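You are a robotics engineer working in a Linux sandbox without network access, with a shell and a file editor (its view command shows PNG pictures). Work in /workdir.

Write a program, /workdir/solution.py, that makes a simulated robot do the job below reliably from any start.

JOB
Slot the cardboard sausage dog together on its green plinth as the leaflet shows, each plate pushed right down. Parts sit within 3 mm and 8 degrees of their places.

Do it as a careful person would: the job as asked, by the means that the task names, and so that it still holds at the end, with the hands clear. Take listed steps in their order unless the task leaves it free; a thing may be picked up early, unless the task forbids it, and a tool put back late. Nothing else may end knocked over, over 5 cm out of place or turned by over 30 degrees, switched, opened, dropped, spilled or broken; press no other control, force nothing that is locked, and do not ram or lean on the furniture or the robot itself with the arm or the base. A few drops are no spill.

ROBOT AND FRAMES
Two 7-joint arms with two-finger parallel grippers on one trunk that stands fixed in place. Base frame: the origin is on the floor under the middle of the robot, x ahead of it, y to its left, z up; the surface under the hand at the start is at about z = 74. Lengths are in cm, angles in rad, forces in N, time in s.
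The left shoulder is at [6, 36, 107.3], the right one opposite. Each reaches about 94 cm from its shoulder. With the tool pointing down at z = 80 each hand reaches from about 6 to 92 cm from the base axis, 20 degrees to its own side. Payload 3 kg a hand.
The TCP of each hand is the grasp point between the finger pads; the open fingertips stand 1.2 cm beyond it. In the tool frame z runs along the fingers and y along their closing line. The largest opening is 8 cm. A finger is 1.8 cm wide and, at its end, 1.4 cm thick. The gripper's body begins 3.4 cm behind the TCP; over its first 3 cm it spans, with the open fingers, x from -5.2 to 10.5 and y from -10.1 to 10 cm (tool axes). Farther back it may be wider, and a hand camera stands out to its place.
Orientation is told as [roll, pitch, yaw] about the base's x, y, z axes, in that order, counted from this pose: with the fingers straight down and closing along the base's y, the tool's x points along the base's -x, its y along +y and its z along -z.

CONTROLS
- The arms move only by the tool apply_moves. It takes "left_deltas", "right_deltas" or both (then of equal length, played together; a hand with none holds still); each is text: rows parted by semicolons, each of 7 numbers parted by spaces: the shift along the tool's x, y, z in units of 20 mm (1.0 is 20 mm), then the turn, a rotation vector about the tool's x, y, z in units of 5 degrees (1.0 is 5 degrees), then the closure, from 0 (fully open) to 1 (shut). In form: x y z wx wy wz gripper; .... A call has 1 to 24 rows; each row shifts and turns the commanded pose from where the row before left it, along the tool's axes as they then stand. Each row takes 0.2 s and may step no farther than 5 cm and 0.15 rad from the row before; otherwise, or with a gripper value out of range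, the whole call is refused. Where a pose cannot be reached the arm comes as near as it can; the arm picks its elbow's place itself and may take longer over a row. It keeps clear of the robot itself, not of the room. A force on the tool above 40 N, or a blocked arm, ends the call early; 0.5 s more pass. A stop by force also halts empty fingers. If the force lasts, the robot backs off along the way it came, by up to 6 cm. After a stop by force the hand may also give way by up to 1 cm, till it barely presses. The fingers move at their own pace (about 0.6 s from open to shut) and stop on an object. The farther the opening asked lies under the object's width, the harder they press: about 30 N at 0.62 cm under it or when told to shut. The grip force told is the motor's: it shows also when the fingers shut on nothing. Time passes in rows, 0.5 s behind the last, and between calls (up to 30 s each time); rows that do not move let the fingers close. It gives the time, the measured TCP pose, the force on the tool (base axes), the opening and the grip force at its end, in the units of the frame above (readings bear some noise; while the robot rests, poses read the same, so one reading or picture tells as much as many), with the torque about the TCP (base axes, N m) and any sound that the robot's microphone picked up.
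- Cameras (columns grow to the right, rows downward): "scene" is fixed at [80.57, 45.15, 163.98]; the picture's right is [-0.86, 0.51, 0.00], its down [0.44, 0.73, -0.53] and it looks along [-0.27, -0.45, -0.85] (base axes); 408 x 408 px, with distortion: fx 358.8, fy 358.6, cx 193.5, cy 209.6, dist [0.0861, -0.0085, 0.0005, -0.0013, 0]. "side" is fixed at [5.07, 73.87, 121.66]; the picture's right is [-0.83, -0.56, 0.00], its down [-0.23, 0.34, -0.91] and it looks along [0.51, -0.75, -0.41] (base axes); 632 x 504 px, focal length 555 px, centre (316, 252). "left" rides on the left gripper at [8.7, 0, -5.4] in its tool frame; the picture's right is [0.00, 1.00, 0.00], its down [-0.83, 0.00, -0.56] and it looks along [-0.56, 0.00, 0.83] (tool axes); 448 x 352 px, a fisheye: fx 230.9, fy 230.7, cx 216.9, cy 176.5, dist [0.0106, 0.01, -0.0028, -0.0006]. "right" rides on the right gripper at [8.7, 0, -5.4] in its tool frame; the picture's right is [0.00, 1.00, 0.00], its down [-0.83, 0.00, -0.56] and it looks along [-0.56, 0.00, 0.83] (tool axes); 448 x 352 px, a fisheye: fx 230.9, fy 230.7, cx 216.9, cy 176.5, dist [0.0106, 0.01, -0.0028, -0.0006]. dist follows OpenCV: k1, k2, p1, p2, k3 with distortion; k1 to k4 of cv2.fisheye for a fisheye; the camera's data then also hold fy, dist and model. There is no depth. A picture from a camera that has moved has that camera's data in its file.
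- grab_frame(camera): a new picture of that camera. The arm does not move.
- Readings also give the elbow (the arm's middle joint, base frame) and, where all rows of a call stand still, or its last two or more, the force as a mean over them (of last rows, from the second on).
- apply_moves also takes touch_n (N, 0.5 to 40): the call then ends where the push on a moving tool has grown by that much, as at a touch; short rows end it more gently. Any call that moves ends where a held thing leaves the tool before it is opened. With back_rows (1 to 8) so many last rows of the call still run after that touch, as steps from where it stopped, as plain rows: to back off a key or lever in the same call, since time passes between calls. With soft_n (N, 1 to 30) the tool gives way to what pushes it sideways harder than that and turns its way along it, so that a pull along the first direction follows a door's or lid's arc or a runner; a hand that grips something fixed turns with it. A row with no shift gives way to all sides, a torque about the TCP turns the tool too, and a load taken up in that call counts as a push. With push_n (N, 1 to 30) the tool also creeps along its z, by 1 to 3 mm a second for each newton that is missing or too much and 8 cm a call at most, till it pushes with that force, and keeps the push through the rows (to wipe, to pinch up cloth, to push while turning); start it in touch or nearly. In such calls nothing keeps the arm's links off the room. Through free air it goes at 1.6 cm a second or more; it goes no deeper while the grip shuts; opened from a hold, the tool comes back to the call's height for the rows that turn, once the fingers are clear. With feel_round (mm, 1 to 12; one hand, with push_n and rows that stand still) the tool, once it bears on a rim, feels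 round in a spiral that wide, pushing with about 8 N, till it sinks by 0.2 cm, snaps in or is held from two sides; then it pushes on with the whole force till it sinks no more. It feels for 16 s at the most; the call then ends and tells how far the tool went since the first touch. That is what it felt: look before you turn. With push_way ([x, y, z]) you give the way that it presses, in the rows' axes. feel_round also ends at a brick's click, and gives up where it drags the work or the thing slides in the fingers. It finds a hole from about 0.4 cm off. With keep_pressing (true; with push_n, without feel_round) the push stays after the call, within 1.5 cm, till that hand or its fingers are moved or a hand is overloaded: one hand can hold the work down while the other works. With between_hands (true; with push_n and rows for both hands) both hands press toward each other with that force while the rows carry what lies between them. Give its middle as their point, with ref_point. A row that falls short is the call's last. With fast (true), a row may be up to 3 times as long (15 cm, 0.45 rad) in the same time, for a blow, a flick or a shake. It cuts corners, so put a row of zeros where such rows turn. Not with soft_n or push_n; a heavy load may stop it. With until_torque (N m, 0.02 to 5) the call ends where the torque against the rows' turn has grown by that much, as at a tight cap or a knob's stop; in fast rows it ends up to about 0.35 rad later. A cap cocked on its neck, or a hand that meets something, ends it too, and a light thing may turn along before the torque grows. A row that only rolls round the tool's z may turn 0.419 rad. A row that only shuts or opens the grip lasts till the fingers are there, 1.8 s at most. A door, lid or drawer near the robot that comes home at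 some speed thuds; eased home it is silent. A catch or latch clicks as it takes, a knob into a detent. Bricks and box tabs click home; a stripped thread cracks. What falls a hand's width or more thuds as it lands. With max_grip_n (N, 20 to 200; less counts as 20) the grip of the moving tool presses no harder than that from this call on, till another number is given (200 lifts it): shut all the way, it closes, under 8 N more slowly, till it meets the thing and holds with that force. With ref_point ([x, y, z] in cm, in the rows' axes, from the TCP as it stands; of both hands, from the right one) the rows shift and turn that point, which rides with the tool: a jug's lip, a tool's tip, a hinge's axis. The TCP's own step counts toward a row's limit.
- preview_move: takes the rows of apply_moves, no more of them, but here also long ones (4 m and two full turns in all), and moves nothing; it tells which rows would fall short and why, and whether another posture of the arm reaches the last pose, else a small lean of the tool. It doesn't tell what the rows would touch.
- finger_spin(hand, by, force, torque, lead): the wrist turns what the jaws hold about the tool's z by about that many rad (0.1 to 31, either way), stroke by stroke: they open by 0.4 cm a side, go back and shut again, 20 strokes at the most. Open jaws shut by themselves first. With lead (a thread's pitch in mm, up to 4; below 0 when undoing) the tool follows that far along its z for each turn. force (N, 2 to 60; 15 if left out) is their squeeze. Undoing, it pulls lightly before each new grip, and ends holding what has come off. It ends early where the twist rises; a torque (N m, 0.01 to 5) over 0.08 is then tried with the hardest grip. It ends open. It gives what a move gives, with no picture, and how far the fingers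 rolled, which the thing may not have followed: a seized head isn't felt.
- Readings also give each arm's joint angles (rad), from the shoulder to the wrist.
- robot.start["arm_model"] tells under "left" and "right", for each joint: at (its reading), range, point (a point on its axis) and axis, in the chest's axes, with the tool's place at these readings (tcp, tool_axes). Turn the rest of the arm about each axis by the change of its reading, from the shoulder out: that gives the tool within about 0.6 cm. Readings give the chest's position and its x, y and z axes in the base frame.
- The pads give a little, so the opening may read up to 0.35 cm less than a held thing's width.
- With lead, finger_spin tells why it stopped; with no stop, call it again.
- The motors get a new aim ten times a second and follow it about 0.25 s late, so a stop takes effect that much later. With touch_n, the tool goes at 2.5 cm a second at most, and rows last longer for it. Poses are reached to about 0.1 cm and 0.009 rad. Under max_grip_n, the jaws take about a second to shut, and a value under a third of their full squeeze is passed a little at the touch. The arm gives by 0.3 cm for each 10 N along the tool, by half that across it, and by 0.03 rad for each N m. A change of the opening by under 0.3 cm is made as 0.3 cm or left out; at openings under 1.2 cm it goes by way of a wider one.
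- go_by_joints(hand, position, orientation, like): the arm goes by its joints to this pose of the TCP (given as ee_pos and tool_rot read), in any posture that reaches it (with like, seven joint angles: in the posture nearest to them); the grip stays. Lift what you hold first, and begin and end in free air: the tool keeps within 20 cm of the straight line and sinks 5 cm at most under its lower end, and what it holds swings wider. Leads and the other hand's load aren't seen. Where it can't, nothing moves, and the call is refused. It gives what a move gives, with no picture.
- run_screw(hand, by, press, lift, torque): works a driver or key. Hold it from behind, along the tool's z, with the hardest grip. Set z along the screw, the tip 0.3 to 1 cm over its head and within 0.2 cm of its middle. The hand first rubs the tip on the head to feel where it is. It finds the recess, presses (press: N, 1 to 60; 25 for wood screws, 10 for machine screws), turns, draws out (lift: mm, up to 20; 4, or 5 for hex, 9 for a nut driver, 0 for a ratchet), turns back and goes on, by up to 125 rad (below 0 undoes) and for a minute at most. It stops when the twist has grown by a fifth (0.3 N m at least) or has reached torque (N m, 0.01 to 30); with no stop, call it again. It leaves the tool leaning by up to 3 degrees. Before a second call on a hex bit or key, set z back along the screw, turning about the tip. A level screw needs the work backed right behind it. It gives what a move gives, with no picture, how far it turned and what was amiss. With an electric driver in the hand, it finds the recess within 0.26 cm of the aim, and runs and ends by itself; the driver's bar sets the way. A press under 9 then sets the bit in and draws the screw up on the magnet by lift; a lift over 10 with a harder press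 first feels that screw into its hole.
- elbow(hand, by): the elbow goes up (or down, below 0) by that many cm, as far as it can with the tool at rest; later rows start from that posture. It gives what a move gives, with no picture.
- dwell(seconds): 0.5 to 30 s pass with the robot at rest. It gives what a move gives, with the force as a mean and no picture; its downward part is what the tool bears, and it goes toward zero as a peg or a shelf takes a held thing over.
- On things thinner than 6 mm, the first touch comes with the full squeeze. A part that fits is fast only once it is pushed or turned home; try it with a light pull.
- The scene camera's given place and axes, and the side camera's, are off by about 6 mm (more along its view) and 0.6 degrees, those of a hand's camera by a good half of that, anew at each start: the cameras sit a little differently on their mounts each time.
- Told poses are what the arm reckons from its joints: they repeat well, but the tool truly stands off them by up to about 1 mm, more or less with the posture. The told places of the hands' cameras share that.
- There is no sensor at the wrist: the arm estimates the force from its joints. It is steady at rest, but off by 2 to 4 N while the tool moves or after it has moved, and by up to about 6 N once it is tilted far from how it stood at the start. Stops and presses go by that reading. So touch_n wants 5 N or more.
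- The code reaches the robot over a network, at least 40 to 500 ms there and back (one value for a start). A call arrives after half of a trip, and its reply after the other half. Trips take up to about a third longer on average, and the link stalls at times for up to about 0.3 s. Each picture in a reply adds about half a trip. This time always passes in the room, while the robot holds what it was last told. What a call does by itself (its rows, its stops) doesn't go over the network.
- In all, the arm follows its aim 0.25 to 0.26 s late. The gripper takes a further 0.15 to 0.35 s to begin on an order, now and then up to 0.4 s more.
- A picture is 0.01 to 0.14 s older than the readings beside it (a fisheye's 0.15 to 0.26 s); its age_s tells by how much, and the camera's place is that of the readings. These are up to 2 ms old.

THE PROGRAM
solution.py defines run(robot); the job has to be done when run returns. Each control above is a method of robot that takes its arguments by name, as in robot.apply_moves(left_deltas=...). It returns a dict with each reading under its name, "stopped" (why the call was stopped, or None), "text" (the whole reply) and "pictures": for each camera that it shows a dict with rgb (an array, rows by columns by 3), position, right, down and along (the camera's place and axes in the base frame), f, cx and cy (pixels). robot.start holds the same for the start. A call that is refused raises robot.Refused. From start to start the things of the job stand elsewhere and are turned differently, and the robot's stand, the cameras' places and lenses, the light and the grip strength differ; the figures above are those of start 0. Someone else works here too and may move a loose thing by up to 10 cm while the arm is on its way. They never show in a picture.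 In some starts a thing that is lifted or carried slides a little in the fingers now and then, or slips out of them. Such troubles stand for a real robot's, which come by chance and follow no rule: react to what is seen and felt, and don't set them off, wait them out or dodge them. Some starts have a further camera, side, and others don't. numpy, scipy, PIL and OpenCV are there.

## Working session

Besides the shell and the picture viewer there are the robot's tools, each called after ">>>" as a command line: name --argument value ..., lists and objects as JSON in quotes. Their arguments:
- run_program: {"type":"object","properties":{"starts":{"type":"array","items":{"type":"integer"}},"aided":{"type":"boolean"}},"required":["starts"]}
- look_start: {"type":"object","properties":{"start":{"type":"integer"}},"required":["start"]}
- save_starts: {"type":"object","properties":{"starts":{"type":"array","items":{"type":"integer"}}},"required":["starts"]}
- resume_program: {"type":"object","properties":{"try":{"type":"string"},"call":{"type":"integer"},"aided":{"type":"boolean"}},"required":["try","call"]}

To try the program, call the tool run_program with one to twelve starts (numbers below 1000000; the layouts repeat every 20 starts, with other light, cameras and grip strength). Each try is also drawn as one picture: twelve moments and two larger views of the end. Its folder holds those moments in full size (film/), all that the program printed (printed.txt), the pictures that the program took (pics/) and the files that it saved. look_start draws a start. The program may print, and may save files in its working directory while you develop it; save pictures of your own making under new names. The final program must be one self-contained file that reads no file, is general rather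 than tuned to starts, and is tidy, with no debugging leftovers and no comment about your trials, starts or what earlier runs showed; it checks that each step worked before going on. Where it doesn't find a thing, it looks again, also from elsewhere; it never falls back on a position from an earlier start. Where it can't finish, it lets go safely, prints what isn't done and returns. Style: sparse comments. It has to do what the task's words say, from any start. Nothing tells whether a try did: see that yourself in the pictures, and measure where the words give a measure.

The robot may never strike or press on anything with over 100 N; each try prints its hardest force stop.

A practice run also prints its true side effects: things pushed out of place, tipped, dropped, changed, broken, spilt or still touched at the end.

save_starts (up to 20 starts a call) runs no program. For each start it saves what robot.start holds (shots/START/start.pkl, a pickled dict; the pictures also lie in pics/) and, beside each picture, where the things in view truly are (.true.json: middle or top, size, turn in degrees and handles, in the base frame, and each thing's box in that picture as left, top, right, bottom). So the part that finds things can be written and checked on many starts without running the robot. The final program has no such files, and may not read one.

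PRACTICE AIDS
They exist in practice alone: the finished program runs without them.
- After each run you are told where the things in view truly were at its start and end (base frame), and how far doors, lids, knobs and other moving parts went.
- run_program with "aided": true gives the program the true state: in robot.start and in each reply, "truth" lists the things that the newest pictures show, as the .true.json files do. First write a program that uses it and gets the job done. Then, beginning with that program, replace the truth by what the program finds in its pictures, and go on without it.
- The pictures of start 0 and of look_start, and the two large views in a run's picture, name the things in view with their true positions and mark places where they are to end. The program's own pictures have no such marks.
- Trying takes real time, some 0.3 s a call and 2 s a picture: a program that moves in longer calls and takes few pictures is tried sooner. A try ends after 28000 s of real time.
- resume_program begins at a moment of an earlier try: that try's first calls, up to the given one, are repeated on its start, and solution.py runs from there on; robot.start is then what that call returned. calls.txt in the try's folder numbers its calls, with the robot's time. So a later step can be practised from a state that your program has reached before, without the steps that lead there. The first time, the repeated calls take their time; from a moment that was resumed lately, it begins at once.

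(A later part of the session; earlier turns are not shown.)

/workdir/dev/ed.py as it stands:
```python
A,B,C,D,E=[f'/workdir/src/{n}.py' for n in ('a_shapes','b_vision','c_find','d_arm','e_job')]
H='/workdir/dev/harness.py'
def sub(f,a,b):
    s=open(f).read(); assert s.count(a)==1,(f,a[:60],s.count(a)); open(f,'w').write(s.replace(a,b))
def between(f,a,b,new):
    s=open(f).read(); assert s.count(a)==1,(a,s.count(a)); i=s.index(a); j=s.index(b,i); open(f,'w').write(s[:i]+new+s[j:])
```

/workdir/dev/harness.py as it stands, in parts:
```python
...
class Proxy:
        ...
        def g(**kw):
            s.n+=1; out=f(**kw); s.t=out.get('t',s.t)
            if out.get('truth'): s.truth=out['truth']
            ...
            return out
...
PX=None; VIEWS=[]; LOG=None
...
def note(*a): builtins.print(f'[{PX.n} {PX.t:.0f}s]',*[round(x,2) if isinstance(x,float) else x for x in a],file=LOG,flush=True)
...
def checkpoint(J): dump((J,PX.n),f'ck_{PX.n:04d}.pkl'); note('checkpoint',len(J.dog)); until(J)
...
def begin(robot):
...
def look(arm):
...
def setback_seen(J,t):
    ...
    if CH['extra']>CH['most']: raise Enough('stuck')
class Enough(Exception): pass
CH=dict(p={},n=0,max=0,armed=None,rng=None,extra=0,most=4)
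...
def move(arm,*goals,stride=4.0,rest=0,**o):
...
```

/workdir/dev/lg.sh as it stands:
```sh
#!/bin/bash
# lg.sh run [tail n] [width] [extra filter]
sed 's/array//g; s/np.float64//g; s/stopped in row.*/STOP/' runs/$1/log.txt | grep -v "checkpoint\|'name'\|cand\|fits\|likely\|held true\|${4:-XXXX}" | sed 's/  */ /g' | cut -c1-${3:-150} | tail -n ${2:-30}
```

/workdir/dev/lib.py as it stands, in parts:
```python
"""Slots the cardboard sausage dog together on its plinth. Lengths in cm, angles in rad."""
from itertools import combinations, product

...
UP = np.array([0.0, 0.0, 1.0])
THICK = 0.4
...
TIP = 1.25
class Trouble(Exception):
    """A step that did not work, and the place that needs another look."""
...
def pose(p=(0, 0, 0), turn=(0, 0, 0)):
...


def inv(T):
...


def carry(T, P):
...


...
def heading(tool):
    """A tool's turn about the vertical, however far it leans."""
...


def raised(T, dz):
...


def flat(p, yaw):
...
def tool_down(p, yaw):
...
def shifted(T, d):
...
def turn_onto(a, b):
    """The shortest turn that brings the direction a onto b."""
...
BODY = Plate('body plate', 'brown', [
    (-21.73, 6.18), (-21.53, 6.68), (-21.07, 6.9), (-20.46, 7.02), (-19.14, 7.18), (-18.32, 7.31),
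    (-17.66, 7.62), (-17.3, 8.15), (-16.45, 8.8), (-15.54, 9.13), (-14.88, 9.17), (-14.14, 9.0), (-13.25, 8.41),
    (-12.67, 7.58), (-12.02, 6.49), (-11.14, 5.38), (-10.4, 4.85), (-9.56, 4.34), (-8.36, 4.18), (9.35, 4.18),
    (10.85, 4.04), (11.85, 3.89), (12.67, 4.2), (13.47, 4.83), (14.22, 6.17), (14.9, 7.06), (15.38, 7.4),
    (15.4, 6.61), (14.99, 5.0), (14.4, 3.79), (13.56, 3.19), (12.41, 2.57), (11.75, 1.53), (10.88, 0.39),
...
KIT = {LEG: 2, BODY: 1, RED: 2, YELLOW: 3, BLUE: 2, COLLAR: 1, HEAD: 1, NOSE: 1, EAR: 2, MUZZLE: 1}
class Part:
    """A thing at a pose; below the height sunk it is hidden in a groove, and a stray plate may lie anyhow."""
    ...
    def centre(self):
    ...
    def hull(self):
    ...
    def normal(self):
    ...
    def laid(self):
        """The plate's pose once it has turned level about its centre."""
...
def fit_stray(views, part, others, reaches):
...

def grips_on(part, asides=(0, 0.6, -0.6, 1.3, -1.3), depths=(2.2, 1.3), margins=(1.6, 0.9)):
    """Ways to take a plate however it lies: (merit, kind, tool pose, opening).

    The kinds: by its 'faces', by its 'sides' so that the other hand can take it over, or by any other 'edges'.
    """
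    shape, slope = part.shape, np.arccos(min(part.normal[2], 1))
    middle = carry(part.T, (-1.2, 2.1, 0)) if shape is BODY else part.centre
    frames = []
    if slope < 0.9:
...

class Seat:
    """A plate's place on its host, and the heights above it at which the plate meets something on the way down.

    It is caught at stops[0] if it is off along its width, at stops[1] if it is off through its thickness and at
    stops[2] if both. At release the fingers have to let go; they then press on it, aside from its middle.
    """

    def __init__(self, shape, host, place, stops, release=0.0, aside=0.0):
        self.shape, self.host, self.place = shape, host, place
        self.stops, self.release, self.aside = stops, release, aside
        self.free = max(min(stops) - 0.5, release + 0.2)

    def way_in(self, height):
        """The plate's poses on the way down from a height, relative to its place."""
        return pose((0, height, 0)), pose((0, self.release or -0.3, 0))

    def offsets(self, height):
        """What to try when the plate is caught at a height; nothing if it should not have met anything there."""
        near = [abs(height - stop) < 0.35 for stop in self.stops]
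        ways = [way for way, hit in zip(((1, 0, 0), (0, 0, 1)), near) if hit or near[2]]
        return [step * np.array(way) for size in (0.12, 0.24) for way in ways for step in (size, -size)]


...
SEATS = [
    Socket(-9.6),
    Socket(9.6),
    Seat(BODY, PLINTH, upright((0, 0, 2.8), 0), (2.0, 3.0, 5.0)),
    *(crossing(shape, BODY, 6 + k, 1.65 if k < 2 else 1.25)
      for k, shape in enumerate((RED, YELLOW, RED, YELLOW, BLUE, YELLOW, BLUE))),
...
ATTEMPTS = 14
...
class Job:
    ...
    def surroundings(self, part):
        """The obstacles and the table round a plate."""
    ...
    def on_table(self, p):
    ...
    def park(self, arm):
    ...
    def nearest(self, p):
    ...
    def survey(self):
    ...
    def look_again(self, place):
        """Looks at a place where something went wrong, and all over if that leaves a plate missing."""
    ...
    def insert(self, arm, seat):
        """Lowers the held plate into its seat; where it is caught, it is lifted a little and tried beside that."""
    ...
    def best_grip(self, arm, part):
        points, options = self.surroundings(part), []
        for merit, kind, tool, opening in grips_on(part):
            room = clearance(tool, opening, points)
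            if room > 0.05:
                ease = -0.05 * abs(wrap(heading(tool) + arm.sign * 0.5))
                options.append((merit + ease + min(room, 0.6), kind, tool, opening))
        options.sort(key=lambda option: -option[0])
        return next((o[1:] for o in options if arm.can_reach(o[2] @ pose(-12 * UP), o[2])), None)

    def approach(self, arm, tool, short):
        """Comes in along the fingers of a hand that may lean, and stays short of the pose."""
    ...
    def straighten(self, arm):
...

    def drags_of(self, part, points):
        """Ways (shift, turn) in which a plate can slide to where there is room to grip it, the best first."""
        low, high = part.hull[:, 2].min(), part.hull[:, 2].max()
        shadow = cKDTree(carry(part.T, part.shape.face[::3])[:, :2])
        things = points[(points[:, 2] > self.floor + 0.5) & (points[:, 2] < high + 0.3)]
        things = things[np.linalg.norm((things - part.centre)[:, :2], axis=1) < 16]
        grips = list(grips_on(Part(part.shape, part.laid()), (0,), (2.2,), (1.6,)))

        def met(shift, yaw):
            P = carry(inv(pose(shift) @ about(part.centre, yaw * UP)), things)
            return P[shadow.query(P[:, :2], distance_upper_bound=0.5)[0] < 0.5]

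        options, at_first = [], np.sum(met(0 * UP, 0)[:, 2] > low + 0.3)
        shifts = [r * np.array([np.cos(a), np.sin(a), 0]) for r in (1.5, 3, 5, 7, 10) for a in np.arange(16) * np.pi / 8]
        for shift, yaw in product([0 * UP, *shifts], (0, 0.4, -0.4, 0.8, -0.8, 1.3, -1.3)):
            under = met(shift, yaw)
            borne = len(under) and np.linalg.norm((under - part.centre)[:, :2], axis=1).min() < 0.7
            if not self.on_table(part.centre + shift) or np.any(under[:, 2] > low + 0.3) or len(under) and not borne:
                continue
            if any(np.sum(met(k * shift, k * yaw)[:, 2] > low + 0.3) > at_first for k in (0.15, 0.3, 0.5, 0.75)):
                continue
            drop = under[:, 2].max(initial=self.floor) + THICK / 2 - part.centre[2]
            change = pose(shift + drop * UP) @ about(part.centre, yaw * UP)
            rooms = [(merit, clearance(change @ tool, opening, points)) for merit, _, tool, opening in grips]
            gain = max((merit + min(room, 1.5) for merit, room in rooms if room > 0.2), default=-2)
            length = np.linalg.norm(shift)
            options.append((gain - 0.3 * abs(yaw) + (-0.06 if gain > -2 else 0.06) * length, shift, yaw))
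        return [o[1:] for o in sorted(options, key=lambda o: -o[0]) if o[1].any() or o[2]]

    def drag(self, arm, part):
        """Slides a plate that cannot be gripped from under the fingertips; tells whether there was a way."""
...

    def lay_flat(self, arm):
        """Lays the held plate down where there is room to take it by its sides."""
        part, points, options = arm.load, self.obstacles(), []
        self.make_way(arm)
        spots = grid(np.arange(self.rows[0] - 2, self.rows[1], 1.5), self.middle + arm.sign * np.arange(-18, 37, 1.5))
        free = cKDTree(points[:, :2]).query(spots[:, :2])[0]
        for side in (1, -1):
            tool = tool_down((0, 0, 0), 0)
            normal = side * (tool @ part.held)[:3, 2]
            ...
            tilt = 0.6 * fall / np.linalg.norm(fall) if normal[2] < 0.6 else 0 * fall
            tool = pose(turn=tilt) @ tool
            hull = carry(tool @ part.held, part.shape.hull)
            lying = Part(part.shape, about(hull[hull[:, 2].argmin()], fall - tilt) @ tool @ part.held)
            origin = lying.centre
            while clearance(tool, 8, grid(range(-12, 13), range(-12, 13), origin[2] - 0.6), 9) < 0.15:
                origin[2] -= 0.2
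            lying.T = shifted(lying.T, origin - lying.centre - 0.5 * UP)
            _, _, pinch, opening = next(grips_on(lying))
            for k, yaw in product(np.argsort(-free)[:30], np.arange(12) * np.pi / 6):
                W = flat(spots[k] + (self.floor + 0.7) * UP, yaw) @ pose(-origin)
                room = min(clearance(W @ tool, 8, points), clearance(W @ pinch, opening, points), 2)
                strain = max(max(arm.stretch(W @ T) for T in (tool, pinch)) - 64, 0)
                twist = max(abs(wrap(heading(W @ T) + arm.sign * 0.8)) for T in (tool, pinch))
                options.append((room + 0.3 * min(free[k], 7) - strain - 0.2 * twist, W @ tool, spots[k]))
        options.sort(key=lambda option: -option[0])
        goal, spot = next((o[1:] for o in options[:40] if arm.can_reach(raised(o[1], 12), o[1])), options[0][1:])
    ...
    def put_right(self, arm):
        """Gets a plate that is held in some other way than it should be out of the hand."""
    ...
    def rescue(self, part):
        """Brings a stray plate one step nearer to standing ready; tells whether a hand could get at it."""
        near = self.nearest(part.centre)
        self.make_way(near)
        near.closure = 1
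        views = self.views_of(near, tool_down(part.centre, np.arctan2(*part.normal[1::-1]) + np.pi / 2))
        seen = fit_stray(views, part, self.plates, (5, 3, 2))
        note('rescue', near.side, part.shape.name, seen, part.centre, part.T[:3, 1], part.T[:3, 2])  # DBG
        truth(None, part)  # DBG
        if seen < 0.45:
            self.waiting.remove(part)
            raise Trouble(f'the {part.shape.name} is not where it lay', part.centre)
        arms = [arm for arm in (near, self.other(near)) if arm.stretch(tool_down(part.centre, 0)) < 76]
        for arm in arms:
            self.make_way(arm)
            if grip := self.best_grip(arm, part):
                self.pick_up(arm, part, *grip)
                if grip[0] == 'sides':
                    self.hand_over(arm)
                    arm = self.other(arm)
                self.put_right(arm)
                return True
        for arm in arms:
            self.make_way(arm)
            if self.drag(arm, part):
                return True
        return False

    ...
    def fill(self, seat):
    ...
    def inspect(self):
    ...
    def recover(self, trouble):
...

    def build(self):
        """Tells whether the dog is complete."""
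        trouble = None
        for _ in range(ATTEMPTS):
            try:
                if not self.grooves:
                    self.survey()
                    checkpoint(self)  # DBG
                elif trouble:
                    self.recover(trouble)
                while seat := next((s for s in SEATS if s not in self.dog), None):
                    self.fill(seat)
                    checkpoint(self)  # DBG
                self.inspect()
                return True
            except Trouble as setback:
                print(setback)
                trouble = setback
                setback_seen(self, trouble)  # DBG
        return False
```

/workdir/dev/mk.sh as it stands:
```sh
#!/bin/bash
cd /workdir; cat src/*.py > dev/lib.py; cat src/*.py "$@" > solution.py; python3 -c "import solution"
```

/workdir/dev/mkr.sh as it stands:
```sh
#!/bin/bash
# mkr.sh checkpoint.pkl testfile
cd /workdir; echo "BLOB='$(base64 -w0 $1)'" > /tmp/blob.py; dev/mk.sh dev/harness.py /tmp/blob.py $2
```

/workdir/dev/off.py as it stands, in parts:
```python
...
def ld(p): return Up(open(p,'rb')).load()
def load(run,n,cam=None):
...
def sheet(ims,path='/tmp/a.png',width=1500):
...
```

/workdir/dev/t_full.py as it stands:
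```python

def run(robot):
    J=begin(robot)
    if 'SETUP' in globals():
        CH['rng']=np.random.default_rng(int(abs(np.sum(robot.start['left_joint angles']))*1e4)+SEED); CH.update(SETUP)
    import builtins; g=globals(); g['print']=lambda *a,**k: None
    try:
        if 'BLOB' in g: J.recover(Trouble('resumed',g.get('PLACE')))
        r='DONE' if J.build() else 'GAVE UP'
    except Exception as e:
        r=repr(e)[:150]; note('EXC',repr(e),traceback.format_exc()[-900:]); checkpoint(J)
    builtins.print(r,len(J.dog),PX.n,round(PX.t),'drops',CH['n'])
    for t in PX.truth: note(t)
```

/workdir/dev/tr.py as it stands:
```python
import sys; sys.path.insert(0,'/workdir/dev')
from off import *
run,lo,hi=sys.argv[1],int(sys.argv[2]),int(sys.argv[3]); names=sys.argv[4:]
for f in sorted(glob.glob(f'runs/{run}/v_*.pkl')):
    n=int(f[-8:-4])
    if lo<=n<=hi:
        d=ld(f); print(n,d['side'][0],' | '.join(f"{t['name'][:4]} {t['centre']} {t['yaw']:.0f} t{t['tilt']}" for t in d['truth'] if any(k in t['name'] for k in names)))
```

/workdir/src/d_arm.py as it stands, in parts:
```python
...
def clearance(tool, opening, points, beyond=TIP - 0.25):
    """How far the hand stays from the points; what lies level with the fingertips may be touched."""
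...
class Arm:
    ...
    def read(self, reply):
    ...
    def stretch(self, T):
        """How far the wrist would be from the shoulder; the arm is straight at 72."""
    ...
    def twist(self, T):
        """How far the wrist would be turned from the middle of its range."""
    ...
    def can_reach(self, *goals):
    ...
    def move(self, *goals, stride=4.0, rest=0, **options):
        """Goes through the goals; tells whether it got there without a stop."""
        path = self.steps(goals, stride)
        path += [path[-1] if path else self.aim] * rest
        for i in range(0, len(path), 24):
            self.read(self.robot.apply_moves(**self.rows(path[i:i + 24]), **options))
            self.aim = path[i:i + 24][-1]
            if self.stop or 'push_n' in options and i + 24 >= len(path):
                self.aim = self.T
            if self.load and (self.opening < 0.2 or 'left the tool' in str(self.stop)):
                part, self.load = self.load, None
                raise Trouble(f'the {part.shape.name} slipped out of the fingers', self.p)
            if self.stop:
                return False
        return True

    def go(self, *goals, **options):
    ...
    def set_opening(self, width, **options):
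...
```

>>> resume_program --try "runs/020_start11" --call 94 --aided true

```text
start 11: the program ran to its end; ended at 819 s after 334 calls; force stops 10, the hardest at 40 N; side effects: none; picture: runs/022_start11/film.png
truly, at the start (base frame, cm): green plinth middle [64.6, 5.9, 75.3], turned -99.0 degrees; body plate middle [51.9, 5.1, 79.8], turned -86.0 degrees; leg plate middle [70.1, 39.8, 79.4], turned -86.0 degrees; leg plate middle [74.2, -18.0, 79.4], turned -86.0 degrees; red rib middle [63.3, 30.5, 78.2], turned -86.0 degrees; yellow rib middle [55.9, 30.0, 77.9], turned -86.0 degrees; red rib middle [67.4, -27.3, 78.2], turned -86.0 degrees; yellow rib middle [60.1, -27.9, 77.9], turned -86.0 degrees; blue rib middle [52.0, -19.6, 77.7], turned -86.0 degrees; yellow rib middle [52.7, -28.4, 77.9], turned -86.0 degrees; blue rib middle [59.4, -19.1, 77.7], turned -86.0 degrees; green collar middle [62.7, 39.3, 78.4], turned -86.0 degrees; head plate middle [70.7, 31.1, 77.7], turned -86.0 degrees; muzzle plate middle [48.5, 29.5, 77.0], turned -86.0 degrees; nose plate middle [47.9, 38.3, 76.5], turned -86.0 degrees; ear plate middle [55.3, 38.8, 78.2], turned -86.0 degrees
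truly, at the end (base frame, cm): green plinth middle [64.2, 4.4, 75.3], turned -99.0 degrees; body plate middle [51.9, 5.2, 79.8], turned -86.0 degrees; leg plate middle [65.8, 13.8, 79.4], turned -9.0 degrees; leg plate middle [62.7, -5.1, 79.4], turned 172.0 degrees; red rib middle [63.3, 30.5, 78.2], turned -86.0 degrees; yellow rib middle [56.0, 30.0, 77.9], turned -86.0 degrees; red rib middle [67.4, -27.4, 78.2], turned -86.0 degrees; yellow rib middle [60.0, -27.9, 77.9], turned -86.0 degrees; blue rib middle [52.1, -19.6, 77.7], turned -86.0 degrees; yellow rib middle [52.6, -28.4, 77.9], turned -86.0 degrees; blue rib middle [59.5, -19.1, 77.7], turned -86.0 degrees; green collar middle [62.7, 39.3, 78.4], turned -86.0 degrees; head plate middle [70.7, 31.1, 77.7], turned -86.0 degrees; muzzle plate middle [48.6, 29.5, 77.0], turned -86.0 degrees; nose plate middle [48.0, 38.3, 76.5], turned -86.0 degrees; ear plate middle [55.3, 38.8, 78.2], turned -86.0 degrees
Enough('until') 2 428 819 drops 0
```

```bash
cd /workdir && dev/lg.sh 022_start11 50 170
```

```text
[290 552s] found leg plate [ 70.3 -10.41 74.95] [-0.95 -0.32 0.03] [ 0.03 -0. 1. ]
[290 552s] true-est leg plate [-0. -0.09 -0.15] dyaw 0.3 tilt 90
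[295 567s] rescue right leg plate 0.9 [ 70.37 -10.43 74.9 ] [-0.95 -0.32 0.04] [0.04 0.01 1. ]
[295 567s] true-est leg plate [-0.07 -0.07 -0.1 ] dyaw 0.5 tilt 90
[297 570s] drag right leg plate [ 70.37 -10.43 74.9 ] [0. 5. 0.] -0.4 [ 70.37 -10.43 76.4 ] [ 0. 0. -1.] 0.52
[301 580s] dragged -0.15 [-0. -3.65 -0.14] STOP
[312 599s] present? plinth 0.47
[312 599s] found leg plate [ 70.58 -10.2 74.89] [-0.93 -0.36 0.02] [-0.02 0. -1. ]
[312 599s] true-est leg plate [ 0.02 -0.1 -0.09] dyaw 0.1 tilt 90
[317 613s] rescue right leg plate 0.92 [ 70.64 -10.2 74.85] [-0.94 -0.35 0.01] [-0.01 -0. -1. ]
[317 613s] true-est leg plate [-0.04 -0.1 -0.05] dyaw 0.2 tilt 90
[319 616s] drag right leg plate [ 70.64 -10.2 74.85] [0. 5. 0.] -0.4 [ 70.64 -10.2 76.31] [ 0. 0. -1.] 0.52
[323 626s] dragged -0.05 [-0.01 -3.62 -0.05] STOP
[334 644s] present? plinth 0.47
[334 644s] found leg plate [70.71 -9.98 74.85] [-0.93 -0.36 0.02] [-0.02 0. -1. ]
[334 644s] true-est leg plate [-0.01 -0.12 -0.05] dyaw 0.1 tilt 90
[339 659s] rescue right leg plate 0.9 [70.79 -9.96 74.93] [-0.94 -0.35 0.04] [-0.04 -0.01 -1. ]
[339 659s] true-est leg plate [-0.09 -0.14 -0.13] dyaw 0.4 tilt 90
[341 661s] drag right leg plate [70.79 -9.96 74.93] [0. 5. 0.] -0.4 [70.79 -9.96 76.42] [ 0. 0. -1.] 0.52
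[345 673s] dragged -0.14 [-0.08 -0.04 -0.17] None [-1.9 -3.9 6.9]
[356 692s] present? plinth 0.46
[356 692s] found leg plate [71.22 -8.33 74.92] [-0.88 -0.47 0.02] [ 0.03 -0. 1. ]
[356 692s] true-est leg plate [ 0.08 -0.07 -0.12] dyaw -0.1 tilt 90
[356 692s] SETBACK no leg plate is to be had None
[361 707s] rescue right leg plate 0.86 [71.29 -8.33 74.97] [-0.88 -0.47 0.03] [0.03 0. 1. ]
[361 707s] true-est leg plate [ 0.01 -0.07 -0.17] dyaw 0.2 tilt 90
[362 707s] grip right leg plate sides [71.33 -8.41 75.95] [ 0. 0. -1.] 3.63 7.01
[368 719s] down 0.07 None
[369 721s] shut 5.51
[380 746s] handed 0.38 5.51 [-0.4 -0.3 0. ] [-2.6 0.1 1.7]
[387 762s] touch 0.09
[395 775s] take right leg plate 0.92 [0.11 0.24 0.09] [-0.42 -0.04 -0.05]
[395 775s] true-est leg plate [ 0.02 0.01 -0.18] dyaw 0.5 tilt 0
[405 792s] measure plinth 0.64 [-0.68 -0.26 0.07] [ 0. -0.03 -0.03]
[410 798s] sink 1.73 of 0.0 (1.0, 1.0, 1.6) [-0.7 1.1 -0.2]
[414 801s] sink 1.72 of 0.0 (1.0, 1.0, 1.6) [-0.6 -0.6 -0.9]
[421 809s] sink 0.15 of 0.0 (1.0, 1.0, 1.6) [-2. -0.3 0.3]
[428 819s] check leg plate 0.76 [ 0.18 0.15 -0.1 ] [-0.5 0.12 -0.21]
[428 819s] EXC Enough('until') Traceback (most recent call last):
 File "solution.py", line 1790, in run
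 r='DONE' if J.build() else 'GAVE UP'
 ~~~~~~~^^
 File "solution.py", line 1680, in build
 ~~~~~~~~~~^^^^^^
 ~~~~~^^^
 File "solution.py", line 1724, in until
 if len(J.dog)>=globals().get('UNTIL',99): globals()['UNTIL']=99; raise Enough('until')
 ^^^^^^^^^^^^^^^^^^^^^
<run_path>.Enough: until
```

```bash
cd /workdir && grep "drag\|grip" runs/022_start11/log.txt | sed 's/array//g; s/  */ /g' | cut -c1-230 | head -n 14; python3 dev/tr.py 022_start11 90 430 plinth | awk '{k=$0; sub(/^[0-9]+ . /,"",k); if(k!=p) print; p=k}'; cat > /tmp/q.py <<'E'
import sys; sys.path.insert(0,'/workdir/dev')
from off import *
run='runs/022_start11'
ns=[int(f[-8:-4]) for f in sorted(glob.glob(run+'/v_*.pkl'))]
pick=[[n for n in ns if n>k][0] for k in (110,200,302)]
print(pick)
sheet([np.clip(load(run,n).rgb*1.2,0,255).astype(np.uint8) for n in pick],width=1400)
E
python3 /tmp/q.py; sed -i "s/note('EXC',repr(e),traceback.format_exc()\[-900:\])/note('EXC',repr(e),'' if isinstance(e,Enough) else traceback.format_exc()[-900:])/" dev/t_full.py
```

```text
[100 156s] drag right leg plate [ 67.96 -14.43 76.24] [3. 0. 0.] 0.8 [ 69.05 -11.63 77.18] [-0.22 -0.38 -0.9 ] 1.05
[104 166s] dragged -0.44 [-0.27 0.47 -0.9 ] None [-5.8 6.6 7.5]
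[121 198s] drag right leg plate [ 68.39 -14. 76.07] [3.83 9.24 0. ] -0.8 [ 69.66 -15.42 78.77] [ 0. 0. -1.] 0.52
[125 210s] dragged -1.11 [-0.7 -2.5 -2.5] stopped in row 24 (right hand): the force on the tool passed its limit at 40 N (the readings are from after the stop); the commanded pose is now the measured one [0.3 0.2 1.8]
[143 247s] drag right leg plate [ 69.09 -11.37 75.02] [2.68 6.47 0. ] -0.4 [ 69.87 -10.9 76.47] [ 0. 0. -1.] 0.52
[147 255s] dragged -0.19 [-2.63 -5.96 -0.21] stopped in row 4 (right hand): the force on the tool passed its limit at 40 N (the readings are from after the stop); the commanded pose is now the measured one [-0.5 -1.6 2.4]
[165 291s] drag right leg plate [ 69.1 -11.35 74.9 ] [2.68 6.47 0. ] -0.4 [ 69.88 -10.87 76.36] [ 0. 0. -1.] 0.52
[169 300s] dragged -0.07 [-2.21 -4.83 -0.09] stopped in row 8 (right hand): the force on the tool passed its limit at 40 N (the readings are from after the stop); the commanded pose is now the measured one [ 0.2 -0.3 1.4]
[187 337s] drag right leg plate [ 69.37 -11.29 74.91] [2.68 6.47 0. ] -0.4 [ 69.37 -11.29 76.4 ] [ 0. 0. -1.] 0.52
[191 346s] dragged -0.12 [-2.38 -5.58 -0.14] stopped in row 7 (right hand): the force on the tool passed its limit at 40 N (the readings are from after the stop); the commanded pose is now the measured one [ 0.3 -0.6 1.6]
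[209 384s] drag right leg plate [ 69.42 -11.29 74.79] [2.68 6.47 0. ] -0.4 [ 69.42 -11.29 76.24] [ 0. 0. -1.] 0.52
[213 394s] dragged -0.0 [-2.15 -5.24 0.02] stopped in row 8 (right hand): the force on the tool passed its limit at 40 N (the readings are from after the stop); the commanded pose is now the measured one [-0.9 -0.8 1. ]
[231 430s] drag right leg plate [ 69.51 -11.17 74.91] [2.68 6.47 0. ] -0.4 [ 69.51 -11.17 76.4 ] [ 0. 0. -1.] 0.52
[235 438s] dragged -0.13 [-2.36 -5.74 -0.16] stopped in row 6 (right hand): the force on the tool passed its limit at 40 N (the readings are from after the stop); the commanded pose is now the measured one [-0.6 -0.4 -0.3]
96 r gree [64.4, 3.8, 75.3] -98 t0
129 r gree [64.4, 4.1, 75.3] -98 t0
217 r gree [64.4, 4.2, 75.3] -98 t0
261 r gree [64.4, 4.3, 75.3] -98 t0
283 r gree [64.3, 4.3, 75.3] -98 t0
349 r gree [64.3, 4.4, 75.3] -98 t0
426 r gree [64.2, 4.4, 75.3] -99 t0
[112, 202, 305]
```

View /tmp/a.png

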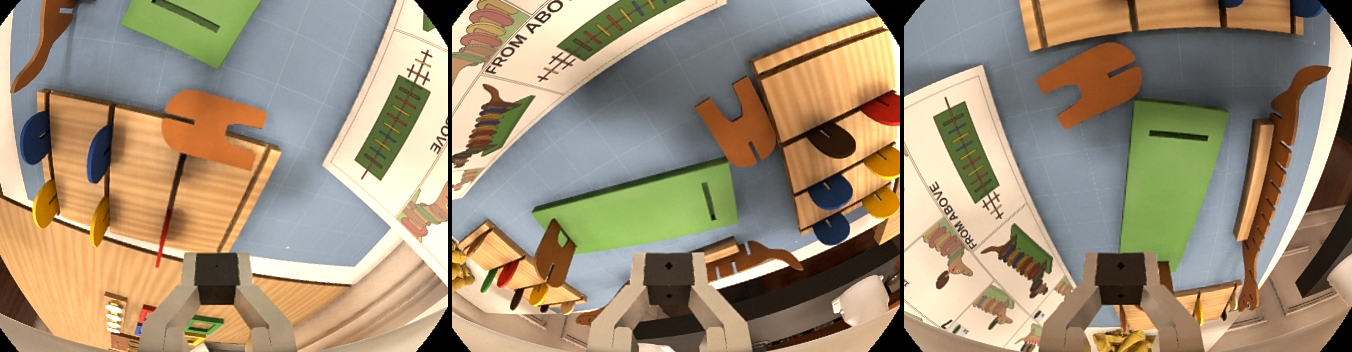

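```bash
cd /workdir && cat > /tmp/t.py <<'E'

def run(robot):
    J=begin(robot); a=J.right; J.floor=74.55
    def tr():
        a.look(); return [(t['centre'],t['yaw']) for t in PX.truth if 'plinth' in t['name'] or 'leg' in t['name'] and t['tilt']>5]
    print(tr())
    tool=tool_down((69.42,-11.29,76.24),0.52); a.closure=1
    a.go(raised(tool,8)); a.go(raised(tool,1.2),rest=2); print('free',a.force)
    a.move(raised(tool,-1),stride=0.4,touch_n=6); print('touch',a.p,a.force)
    T=a.aim
    for k in range(1,9):
        ok=a.move(shifted(T,0.3*k*np.array([0.38,0.92,0])),stride=0.35); print(k,a.p,a.force,ok)
        if not ok or np.linalg.norm(a.force)>25: break
    a.go(raised(a.aim,10)); print(tr())
    c=[t for t in PX.truth if 'leg' in t['name'] and t['tilt']>5][0]['centre']
    for way,n in (((1,0,0),4),((-1,0,0),8)):
        tool=tool_down((c[0],c[1],76.24),0.52)
        a.go(raised(tool,1.2),rest=2); a.move(raised(tool,-1),stride=0.4,touch_n=6)
        for k in range(4):
            ok=a.move(shifted(a.aim,0.75*np.array(way)),stride=0.26,push_n=n); print('push',n,a.p,a.force,ok)
        a.go(raised(a.aim,10)); print(tr())
        c=[t for t in PX.truth if 'leg' in t['name'] and t['tilt']>5][0]['centre']
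E
dev/mk.sh dev/harness.py /tmp/t.py
```

```text
(no output)
```

>>> resume_program --try "runs/022_start11" --call 209 --aided true

```text
start 11: the program crashed; ended at 385 s after 0 calls; force stops 4, the hardest at 40 N; side effects: none; picture: runs/023_start11/film.png
truly, at the start (base frame, cm): green plinth middle [64.6, 5.9, 75.3], turned -99.0 degrees; body plate middle [51.9, 5.1, 79.8], turned -86.0 degrees; leg plate middle [70.1, 39.8, 79.4], turned -86.0 degrees; leg plate middle [74.2, -18.0, 79.4], turned -86.0 degrees; red rib middle [63.3, 30.5, 78.2], turned -86.0 degrees; yellow rib middle [55.9, 30.0, 77.9], turned -86.0 degrees; red rib middle [67.4, -27.3, 78.2], turned -86.0 degrees; yellow rib middle [60.1, -27.9, 77.9], turned -86.0 degrees; blue rib middle [52.0, -19.6, 77.7], turned -86.0 degrees; yellow rib middle [52.7, -28.4, 77.9], turned -86.0 degrees; blue rib middle [59.4, -19.1, 77.7], turned -86.0 degrees; green collar middle [62.7, 39.3, 78.4], turned -86.0 degrees; head plate middle [70.7, 31.1, 77.7], turned -86.0 degrees; muzzle plate middle [48.5, 29.5, 77.0], turned -86.0 degrees; nose plate middle [47.9, 38.3, 76.5], turned -86.0 degrees; ear plate middle [55.3, 38.8, 78.2], turned -86.0 degrees
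truly, at the end (base frame, cm): green plinth middle [64.4, 4.1, 75.3], turned -98.0 degrees; body plate middle [51.9, 5.1, 79.8], turned -86.0 degrees; leg plate middle [65.8, 13.6, 79.4], turned -8.0 degrees; leg plate middle [69.4, -11.3, 74.8], turned -81.0 degrees; red rib middle [63.3, 30.5, 78.2], turned -86.0 degrees; yellow rib middle [56.0, 30.0, 77.9], turned -86.0 degrees; red rib middle [67.4, -27.4, 78.2], turned -86.0 degrees; yellow rib middle [60.0, -27.9, 77.9], turned -86.0 degrees; blue rib middle [52.1, -19.6, 77.7], turned -86.0 degrees; yellow rib middle [52.6, -28.4, 77.9], turned -86.0 degrees; blue rib middle [59.5, -19.1, 77.7], turned -86.0 degrees; green collar middle [62.7, 39.3, 78.4], turned -86.0 degrees; head plate middle [70.7, 31.0, 77.7], turned -86.0 degrees; muzzle plate middle [48.6, 29.5, 77.0], turned -86.0 degrees; nose plate middle [48.0, 38.3, 76.5], turned -86.0 degrees; ear plate middle [55.3, 38.8, 78.2], turned -86.0 degrees
Traceback (most recent call last):
  File "solution.py", line 1782, in run
    J=begin(robot); a=J.right; J.floor=74.55
  File "solution.py", line 1733, in begin
    LOG=open('log.txt','w'); PX=Proxy(robot); return Job(PX)
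                                                     ~~~^^^^
  File "solution.py", line 949, in __init__
    self.arms = self.left, self.right = Arm(robot, 'left'), Arm(robot, 'right')
                                        ~~~^^^^^^^^^^^^^^^
  File "solution.py", line 713, in __init__
    self.camera = Camera(robot.start['pictures'][side], self.T)
                         ~~~~~~~~~~~~~~~~~~~~~~~^^^^^^
KeyError: 'left'
```

```bash
cd /workdir && sed -i 's/J.floor=74.55/J.floor=74.55; a.aim=a.T; a.closure=1/' /tmp/t.py && dev/mkr.sh runs/020_start11/ck_0094.pkl /tmp/t.py
```

```text
(no output)
```

>>> resume_program --try "runs/022_start11" --call 209 --aided true

```text
start 11: the program ran to its end; ended at 418 s after 30 calls; force stops 1, the hardest at 40 N; side effects: none; picture: runs/024_start11/film.png
truly, at the start (base frame, cm): green plinth middle [64.6, 5.9, 75.3], turned -99.0 degrees; body plate middle [51.9, 5.1, 79.8], turned -86.0 degrees; leg plate middle [70.1, 39.8, 79.4], turned -86.0 degrees; leg plate middle [74.2, -18.0, 79.4], turned -86.0 degrees; red rib middle [63.3, 30.5, 78.2], turned -86.0 degrees; yellow rib middle [55.9, 30.0, 77.9], turned -86.0 degrees; red rib middle [67.4, -27.3, 78.2], turned -86.0 degrees; yellow rib middle [60.1, -27.9, 77.9], turned -86.0 degrees; blue rib middle [52.0, -19.6, 77.7], turned -86.0 degrees; yellow rib middle [52.7, -28.4, 77.9], turned -86.0 degrees; blue rib middle [59.4, -19.1, 77.7], turned -86.0 degrees; green collar middle [62.7, 39.3, 78.4], turned -86.0 degrees; head plate middle [70.7, 31.1, 77.7], turned -86.0 degrees; muzzle plate middle [48.5, 29.5, 77.0], turned -86.0 degrees; nose plate middle [47.9, 38.3, 76.5], turned -86.0 degrees; ear plate middle [55.3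, 38.8, 78.2], turned -86.0 degrees
truly, at the end (base frame, cm): green plinth middle [64.4, 4.2, 75.3], turned -98.0 degrees; body plate middle [51.9, 5.1, 79.8], turned -86.0 degrees; leg plate middle [65.8, 13.6, 79.4], turned -8.0 degrees; leg plate middle [68.8, -11.4, 74.8], turned -81.0 degrees; red rib middle [63.3, 30.5, 78.2], turned -86.0 degrees; yellow rib middle [56.0, 30.0, 77.9], turned -86.0 degrees; red rib middle [67.4, -27.4, 78.2], turned -86.0 degrees; yellow rib middle [60.0, -27.9, 77.9], turned -86.0 degrees; blue rib middle [52.1, -19.6, 77.7], turned -86.0 degrees; yellow rib middle [52.6, -28.4, 77.9], turned -86.0 degrees; blue rib middle [59.5, -19.1, 77.7], turned -86.0 degrees; green collar middle [62.7, 39.3, 78.4], turned -86.0 degrees; head plate middle [70.7, 31.0, 77.7], turned -86.0 degrees; muzzle plate middle [48.6, 29.5, 77.0], turned -86.0 degrees; nose plate middle [48.0, 38.3, 76.5], turned -86.0 degrees; ear plate middle [55.3, 38.8, 78.2], turned -86.0 degrees
[([64.4, 4.1, 75.3], -98.0), ([69.4, -11.3, 74.8], -81.0)]
free [-0.3 -0.2  0.3]
touch [ 69.42 -11.42  76.27] [ 1.4 -0.8 -0.6]
1 [ 69.6  -11.15  76.27] [ 0.4  0.3 -0.7] True
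2 [ 69.67 -10.86  76.28] [-0.3 -0.1 -1.6] True
3 [ 69.79 -10.56  76.28] [ 0.  -0.4 -0.9] True
4 [ 69.96 -10.37  76.28] [-0.3 -1.3 -0.9] True
5 [ 70.03 -10.06  76.27] [ 0.2 -0.6 -0.2] True
6 [70.19 -9.79 76.27] [-0.9 -1.8  1.9] True
7 [70.26 -9.5  76.26] [ 0.6 -1.1 -0.6] True
8 [70.38 -9.16 76.28] [ 1.5 -1.7 -1.1] True
[([64.4, 4.1, 75.3], -98.0), ([69.4, -11.3, 74.8], -81.0)]
push 4 [ 70.22 -11.24  76.26] [-0.6 -0.9 -0.4] False
push 4 [ 70.91 -11.16  76.26] [-4.4 -0.1  5.6] True
push 4 [ 71.76 -11.19  76.24] [-1.9 -2.3  4.3] True
push 4 [ 72.44 -11.19  76.24] [-3.3 -1.2  3.3] True
[([64.4, 4.1, 75.3], -98.0), ([70.6, -11.2, 74.8], -80.0)]
push 8 [ 70.2  -11.16  76.26] [5.4 1.  6.9] True
push 8 [ 69.53 -11.18  76.27] [5.8 2.1 8. ] True
push 8 [ 68.79 -11.2   76.26] [5.8 1.5 7.3] True
push 8 [ 68.04 -11.25  76.26] [ 7.1 -0.8  7. ] True
[([64.4, 4.2, 75.3], -98.0), ([68.8, -11.4, 74.8], -81.0)]
```

```bash
cd /workdir && PYTHONPATH=dev python3 - <<'X'
from ed import *
sub(D,"if self.stop or 'push_n' in options and i + 24 >= len(path):","if self.stop:")
between(E,"def grips_on(","class Seat:",'''def grips_on(part, angles=np.arange(24) * np.pi / 12, asides=(0, 0.6, -0.6, 1.3, -1.3, 2.4, -2.4)):
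    """Ways to take a plate however it lies: (merit, kind, tool pose, opening).

    The kinds: by its 'faces', by its 'sides' so that the other hand can take it over, or by any other 'edges'.
    """
    shape, slope = part.shape, np.arccos(min(part.normal[2], 1))
    middle = carry(part.T, (-1.2, 2.1, 0)) if shape is BODY else part.centre
    frames = []
    if slope < 0.9:
        way = -part.laid()[:3, 0] if shape is BODY else part.laid()[:3, 1]
        lean = pose(middle, turn_onto(UP, part.normal) * (slope > 0.1))
        frames += [('edges' if a else 'sides', lean @ flat((0, 0, 0), np.arctan2(way[1], way[0]) + a)) for a in angles]
    if slope > 0.2:
        frames += [(kind, flat(middle, np.arctan2(part.normal[1], part.normal[0]) + k * np.pi / 2))
                   for k, kind in enumerate(('edges', 'faces') * 2) if kind == 'edges' or slope > 0.75]
    points = carry(part.T, np.vstack([shape.face + z * UP for z in (-THICK / 2, THICK / 2)]))
    for (kind, frame), aside, depth in product(frames, asides, (2.2, 1.3)):
        frame = frame @ pose((aside - 9.6 * (shape is BODY and kind == 'sides'), 0, 0))
        kind = 'edges' if kind == 'sides' and abs(aside) > 0.7 else kind
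        P = carry(inv(frame), points)
        halves = [P[abs(P[:, 0] - x) < 0.45] for x in (-0.45, 0.45)]
        if not all(map(len, halves)):
            continue
        Q = np.vstack(halves)
        tip, skew = Q[:, 2].max() - depth, 0
        if kind != 'faces':
            tip = max(Q[:, 2].min(), -0.9, Q[:, 2].max() - 4.2)
            skew = max(abs(end(halves[0][:, 1]) - end(halves[1][:, 1])) for end in (np.min, np.max))
            if depth < 2 or skew > 0.33 or np.ptp(P[abs(P[:, 0]) < 1.6, 1]) > 7.6:
                continue
        y = Q[Q[:, 2] >= tip, 1]
        for margin, lean in product((1.6, 0.9), (0, 0.35) if kind == 'edges' else (0,)):
            if np.ptp(y) + margin <= 8:
                tool = frame @ on_tips((0, (y.min() + y.max()) / 2, tip), 0, lean)
                merit = 0.15 * (depth + margin - abs(aside)) - 0.6 * (kind == 'edges') - skew - 4 * (1 + tool[2, 2])
                yield merit, kind, tool, np.ptp(y) + margin


''')
sub(E,'''def grips_on(''','''def on_tips(p, yaw, lean):
    """The tool's pose with its fingertips down at a point, leaning so that the camera rises."""
    return raised(tool_down(p, yaw), 0.9 * np.sin(lean)) @ pose(turn=(0, lean, 0)) @ pose(-TIP * UP)


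def grips_on(''')
between(E,"    def drags_of(","    def lay_flat(",'''    def shifts_of(self, part, points):
        """Ways in which a plate can slide, those that end where there is room to grip it first."""
        low, high = part.hull[:, 2].min(), part.hull[:, 2].max()
        shadow = cKDTree(carry(part.T, part.shape.face[::3])[:, :2])
        things = points[(points[:, 2] > self.floor + 0.5) & (points[:, 2] < high + 0.3)]
        grips = list(grips_on(Part(part.shape, part.laid()), np.arange(12) * np.pi / 6, (0,)))

        def met(shift):
            return things[shadow.query((things - shift)[:, :2], distance_upper_bound=0.5)[0] < 0.5, 2]

        options, at_first = [], np.sum(met(0) > low + 0.3)
        for length, angle in product((1.5, 3, 5, 7, 10), np.arange(24) * np.pi / 12):
            shift = flat((0, 0, 0), angle)[:3, 0] * length
            blocked = any(np.sum(met(k * shift) > low + 0.3) > at_first * (k < 1) for k in (0.15, 0.3, 0.5, 0.75, 1))
            if self.on_table(part.centre + shift) and not blocked:
                there = shift + (met(shift).max(initial=self.floor) + THICK / 2 - part.centre[2]) * UP
                rooms = [(merit, clearance(shifted(tool, there), width, points)) for merit, _, tool, width in grips]
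                gains = [merit + min(room, 1.5) - 0.06 * length for merit, room in rooms if room > 0.2]
                options.append((max(gains, default=0.06 * length - 3), shift))
        return [shift for _, shift in sorted(options, key=lambda option: -option[0])]

    def nudge(self, arm, part):
        """Pushes a plate that cannot be gripped along by its edge; tells whether there was a way."""
        points, face = self.surroundings(part), carry(part.T, part.shape.face)
        for shift, lean, k in product(self.shifts_of(part, points), (0, 0.4), (0, 6, 3, 9, 1, 5, 7, 11, 2, 4, 8, 10)):
            frame = flat(part.centre * (1, 1, 0), np.arctan2(shift[1], shift[0]))
            Q, P, length = carry(inv(frame), face), carry(inv(frame), points), np.linalg.norm(shift)
            Q = Q[abs(Q[:, 1]) < 1.6]
            back, _, height = Q[Q[:, 0].argmin()]
            below = (abs(P[:, 1]) < 2) & (P[:, 0] > back - 4) & (P[:, 0] < back + length) & (P[:, 2] < height)
            start = frame @ on_tips((back - 2.1, 0, P[below, 2].max(initial=self.floor) + 0.1), k * np.pi / 6, lean)
            path = [shifted(start, t * shift) for t in np.linspace(0, 1 + 1 / length, 6)]
            if all(clearance(T, 0, points) > 0.15 for T in path) and arm.can_reach(raised(start, 12), *path):
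                break
        else:
            return False
        note('nudge', arm.side, part.shape.name, part.centre, shift, start[:3, 3], start[:3, 2], heading(start))  # DBG
        arm.closure = 1
        self.approach(arm, start, 1.5)
        self.waiting.remove(part)
        touched = not arm.move(raised(start, -0.3), stride=0.3, touch_n=6)
        rise = arm.p[2] - start[2, 3] + 0.1 if touched else 0
        arm.go(raised(start, rise))
        arm.move(raised(path[-1], rise), stride=0.45, touch_n=8)
        note('  nudged', touched, rise, arm.p - path[-1][:3, 3], arm.stop, arm.force)  # DBG
        self.straighten(arm)
        self.look_again(part.centre + shift)
        return True

''')
sub(E,"if self.drag(arm, part):","if self.nudge(arm, part):")
sub(E,"_, _, pinch, opening = next(grips_on(lying))","_, _, pinch, opening = next(grips_on(lying, (0,)))")
sub(E,"return next((o[1:] for o in options if arm.can_reach(o[2] @ pose(-12 * UP), o[2])), None)","return next((o[1:] for o in options[:60] if arm.can_reach(o[2] @ pose(-12 * UP), o[2])), None)")
X
dev/mk.sh && cat > /tmp/q.py <<'E'
import sys; sys.path.insert(0,'/workdir/dev')
from bench import *
class Stop(Exception): pass
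Arm.can_reach=lambda a,*g: all(a.stretch(T)<a.REACH+2 and abs(a.twist(T))<2.65 for T in g)
def ap(*a): raise Stop
Job.approach=ap; lib.note=print
for k,c in ((11,94),(15,111),(6,201),(13,253),(10,256),(8,169)):
    run=f'runs/020_start{k}'
    J,n=ld(f'{run}/ck_{c:04d}.pkl'); p=[p for p in J.waiting if p.stray][0]
    if k==6: fit_stray([load(run,n) for n in (47,49,51,54)],p,J.plates,(12,8,5,3,2))
    for a in J.arms:
        t=time.time(); g=J.best_grip(a,p)
        print(k,p.shape.name,a.side,g and (g[0],g[1][:3,3]-p.centre,g[1][:3,2],round(heading(g[1]),2),round(g[2],1)),f'{time.time()-t:.1f}s')
    a=J.nearest(p.centre); t=time.time()
    try: print(J.nudge(a,p))
    except Stop: pass
    print(f'{time.time()-t:.1f}s')
for s in KIT:
    p=Part(s,flat((50,0,74.8),0.3)); g=list(grips_on(p)); print(s.name,len(g),sum(x[1]=='sides' for x in g),round(next(grips_on(p,(0,)))[3],1),next(grips_on(p,(0,)))[1],end='; ')
E
python3 /tmp/q.py 2>&1 | sed 's/np.float..//g; s/array//g; s/  */ /g' | cut -c1-400
```

```text
11 leg plate left ('edges', ([-1.719, 0.211, 1.219]), ([ 0.337, -0.061, -0.939]), (2.96), (7.0)) 0.1s
11 leg plate right ('edges', ([ 1.683, -0.408, 1.203]), ([-0.337, 0.061, -0.939]), (-0.18), (7.0)) 0.1s
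nudge right leg plate [ 67.984 -14.456 76.348] [ 0. 10. 0.] [ 68.471 -19.666 77.71 ] [-0.389 0. -0.921] -4.440892098500626e-16
0.2s
15 leg plate left ('edges', ([1.046, 1.396, 1.245]), ([-0.241, -0.244, -0.939]), (0.79), (7.6)) 0.1s
15 leg plate right ('edges', ([1.046, 1.396, 1.245]), ([-0.241, -0.244, -0.939]), (0.79), (7.6)) 0.1s
nudge left leg plate [57.549 0.544 74.837] [-2.5 -4.33 0. ] [60.798 6.172 75.882] [ 0. 0. -1.] 2.617993877991494
0.8s
6 leg plate left ('sides', ([0.859, 0.635, 0.574]), ([-0.378, -0.377, -0.846]), (3.5), (6.3)) 0.1s
6 leg plate right None 0.1s
nudge left leg plate [59.888 29.87 79.032] [8.66 5. 0. ] [54.86 26.967 82.638] [ 0. 0. -1.] 0.5235987755982988
0.1s
13 yellow rib left ('edges', ([-0.324, -0.175, 0.983]), ([ 0.308, 0.167, -0.937]), (0.17), (7.3)) 0.1s
13 yellow rib right ('edges', ([-0.324, -0.175, 0.983]), ([ 0.308, 0.167, -0.937]), (0.17), (7.3)) 0.1s
False
0.4s
10 red rib left None 0.1s
10 red rib right None 0.1s
False
1.6s
8 red rib left ('edges', ([-0.084, -0.054, 1.018]), ([ 0., 0., -1.]), (-1.0), (7.2)) 0.1s
8 red rib right ('sides', ([-0.084, -0.054, 1.018]), ([ 0., 0., -1.]), (2.15), (7.2)) 0.1s
nudge left red rib [45.769 13.338 74.855] [1.5 0. 0. ] [40.483 13.338 75.963] [ 0. 0. -1.] -0.0
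0.7s
leg plate 154 6 7.0 sides; body plate 158 6 5.6 sides; red rib 298 6 7.2 sides; yellow rib 346 6 6.8 sides; blue rib 314 6 6.4 sides; collar 178 6 5.8 sides; head plate 290 6 7.6 sides; nose plate 202 6 4.4 sides; ear plate 154 6 5.0 sides; muzzle plate 298 6 5.6 sides; 
```

```bash
cd /workdir && PYTHONPATH=dev python3 - <<'X'
from ed import *
s=open(E).read(); i=s.index("    def build(self):")
open(E,'w').write(s[:i]+'''    def build(self):
        """Tells whether the dog is complete."""
        trouble = None
        for _ in range(ATTEMPTS):
            try:
                if not self.grooves:
                    self.survey()
                    checkpoint(self)  # DBG
                elif trouble:
                    self.recover(trouble)
                while seat := next((s for s in SEATS if s not in self.dog), None):
                    self.fill(seat)
                    checkpoint(self)  # DBG
                self.inspect()
                return True
            except Exception as setback:
                trouble = setback if isinstance(setback, Trouble) else Trouble(repr(setback))
                print('Setback:', trouble)
                note('BUG', traceback.format_exc()[-700:]) if trouble is not setback else 0  # DBG
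                setback_seen(self, trouble)  # DBG
        return False

    def withdraw(self):
        """Puts down whatever is still held and clears both hands away."""
        for arm in self.arms[::-1]:
            with suppress(Exception):
                if arm.load:
                    self.put_right(arm)
            with suppress(Exception):
                if arm.load:
                    arm.move(raised(arm.aim, self.floor + 2 - arm.p[2]), stride=0.5, touch_n=6)
                    arm.set_opening(8)
            with suppress(Exception):
                self.park(arm)


def run(robot):
    job = Job(robot)
    done = job.build()
    job.withdraw()
    unfilled = ', '.join(seat.shape.name for seat in SEATS if seat not in job.dog)
    print('The dog is complete.' if done else f'Not done: {unfilled or "the final check"}.')
''')
sub(A,"from itertools","from contextlib import suppress\nfrom itertools")
sub(H,"class Enough(Exception)","class Enough(BaseException)")
sub('/workdir/dev/t_full.py',"    except Exception as e:","        J.withdraw(); J.left.look()\n    except BaseException as e:")
X
cat dev/t_full.py; dev/mk.sh dev/harness.py dev/t_full.py
```

```text
def run(robot):
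    J=begin(robot)
    if 'SETUP' in globals():
        CH['rng']=np.random.default_rng(int(abs(np.sum(robot.start['left_joint angles']))*1e4)+SEED); CH.update(SETUP)
    import builtins; g=globals(); g['print']=lambda *a,**k: None
    try:
        if 'BLOB' in g: J.recover(Trouble('resumed',g.get('PLACE')))
        r='DONE' if J.build() else 'GAVE UP'
        J.withdraw(); J.left.look()
    except BaseException as e:
        r=repr(e)[:150]; note('EXC',repr(e),'' if isinstance(e,Enough) else traceback.format_exc()[-900:]); checkpoint(J)
    builtins.print(r,len(J.dog),PX.n,round(PX.t),'drops',CH['n'])
    for t in PX.truth: note(t)
```

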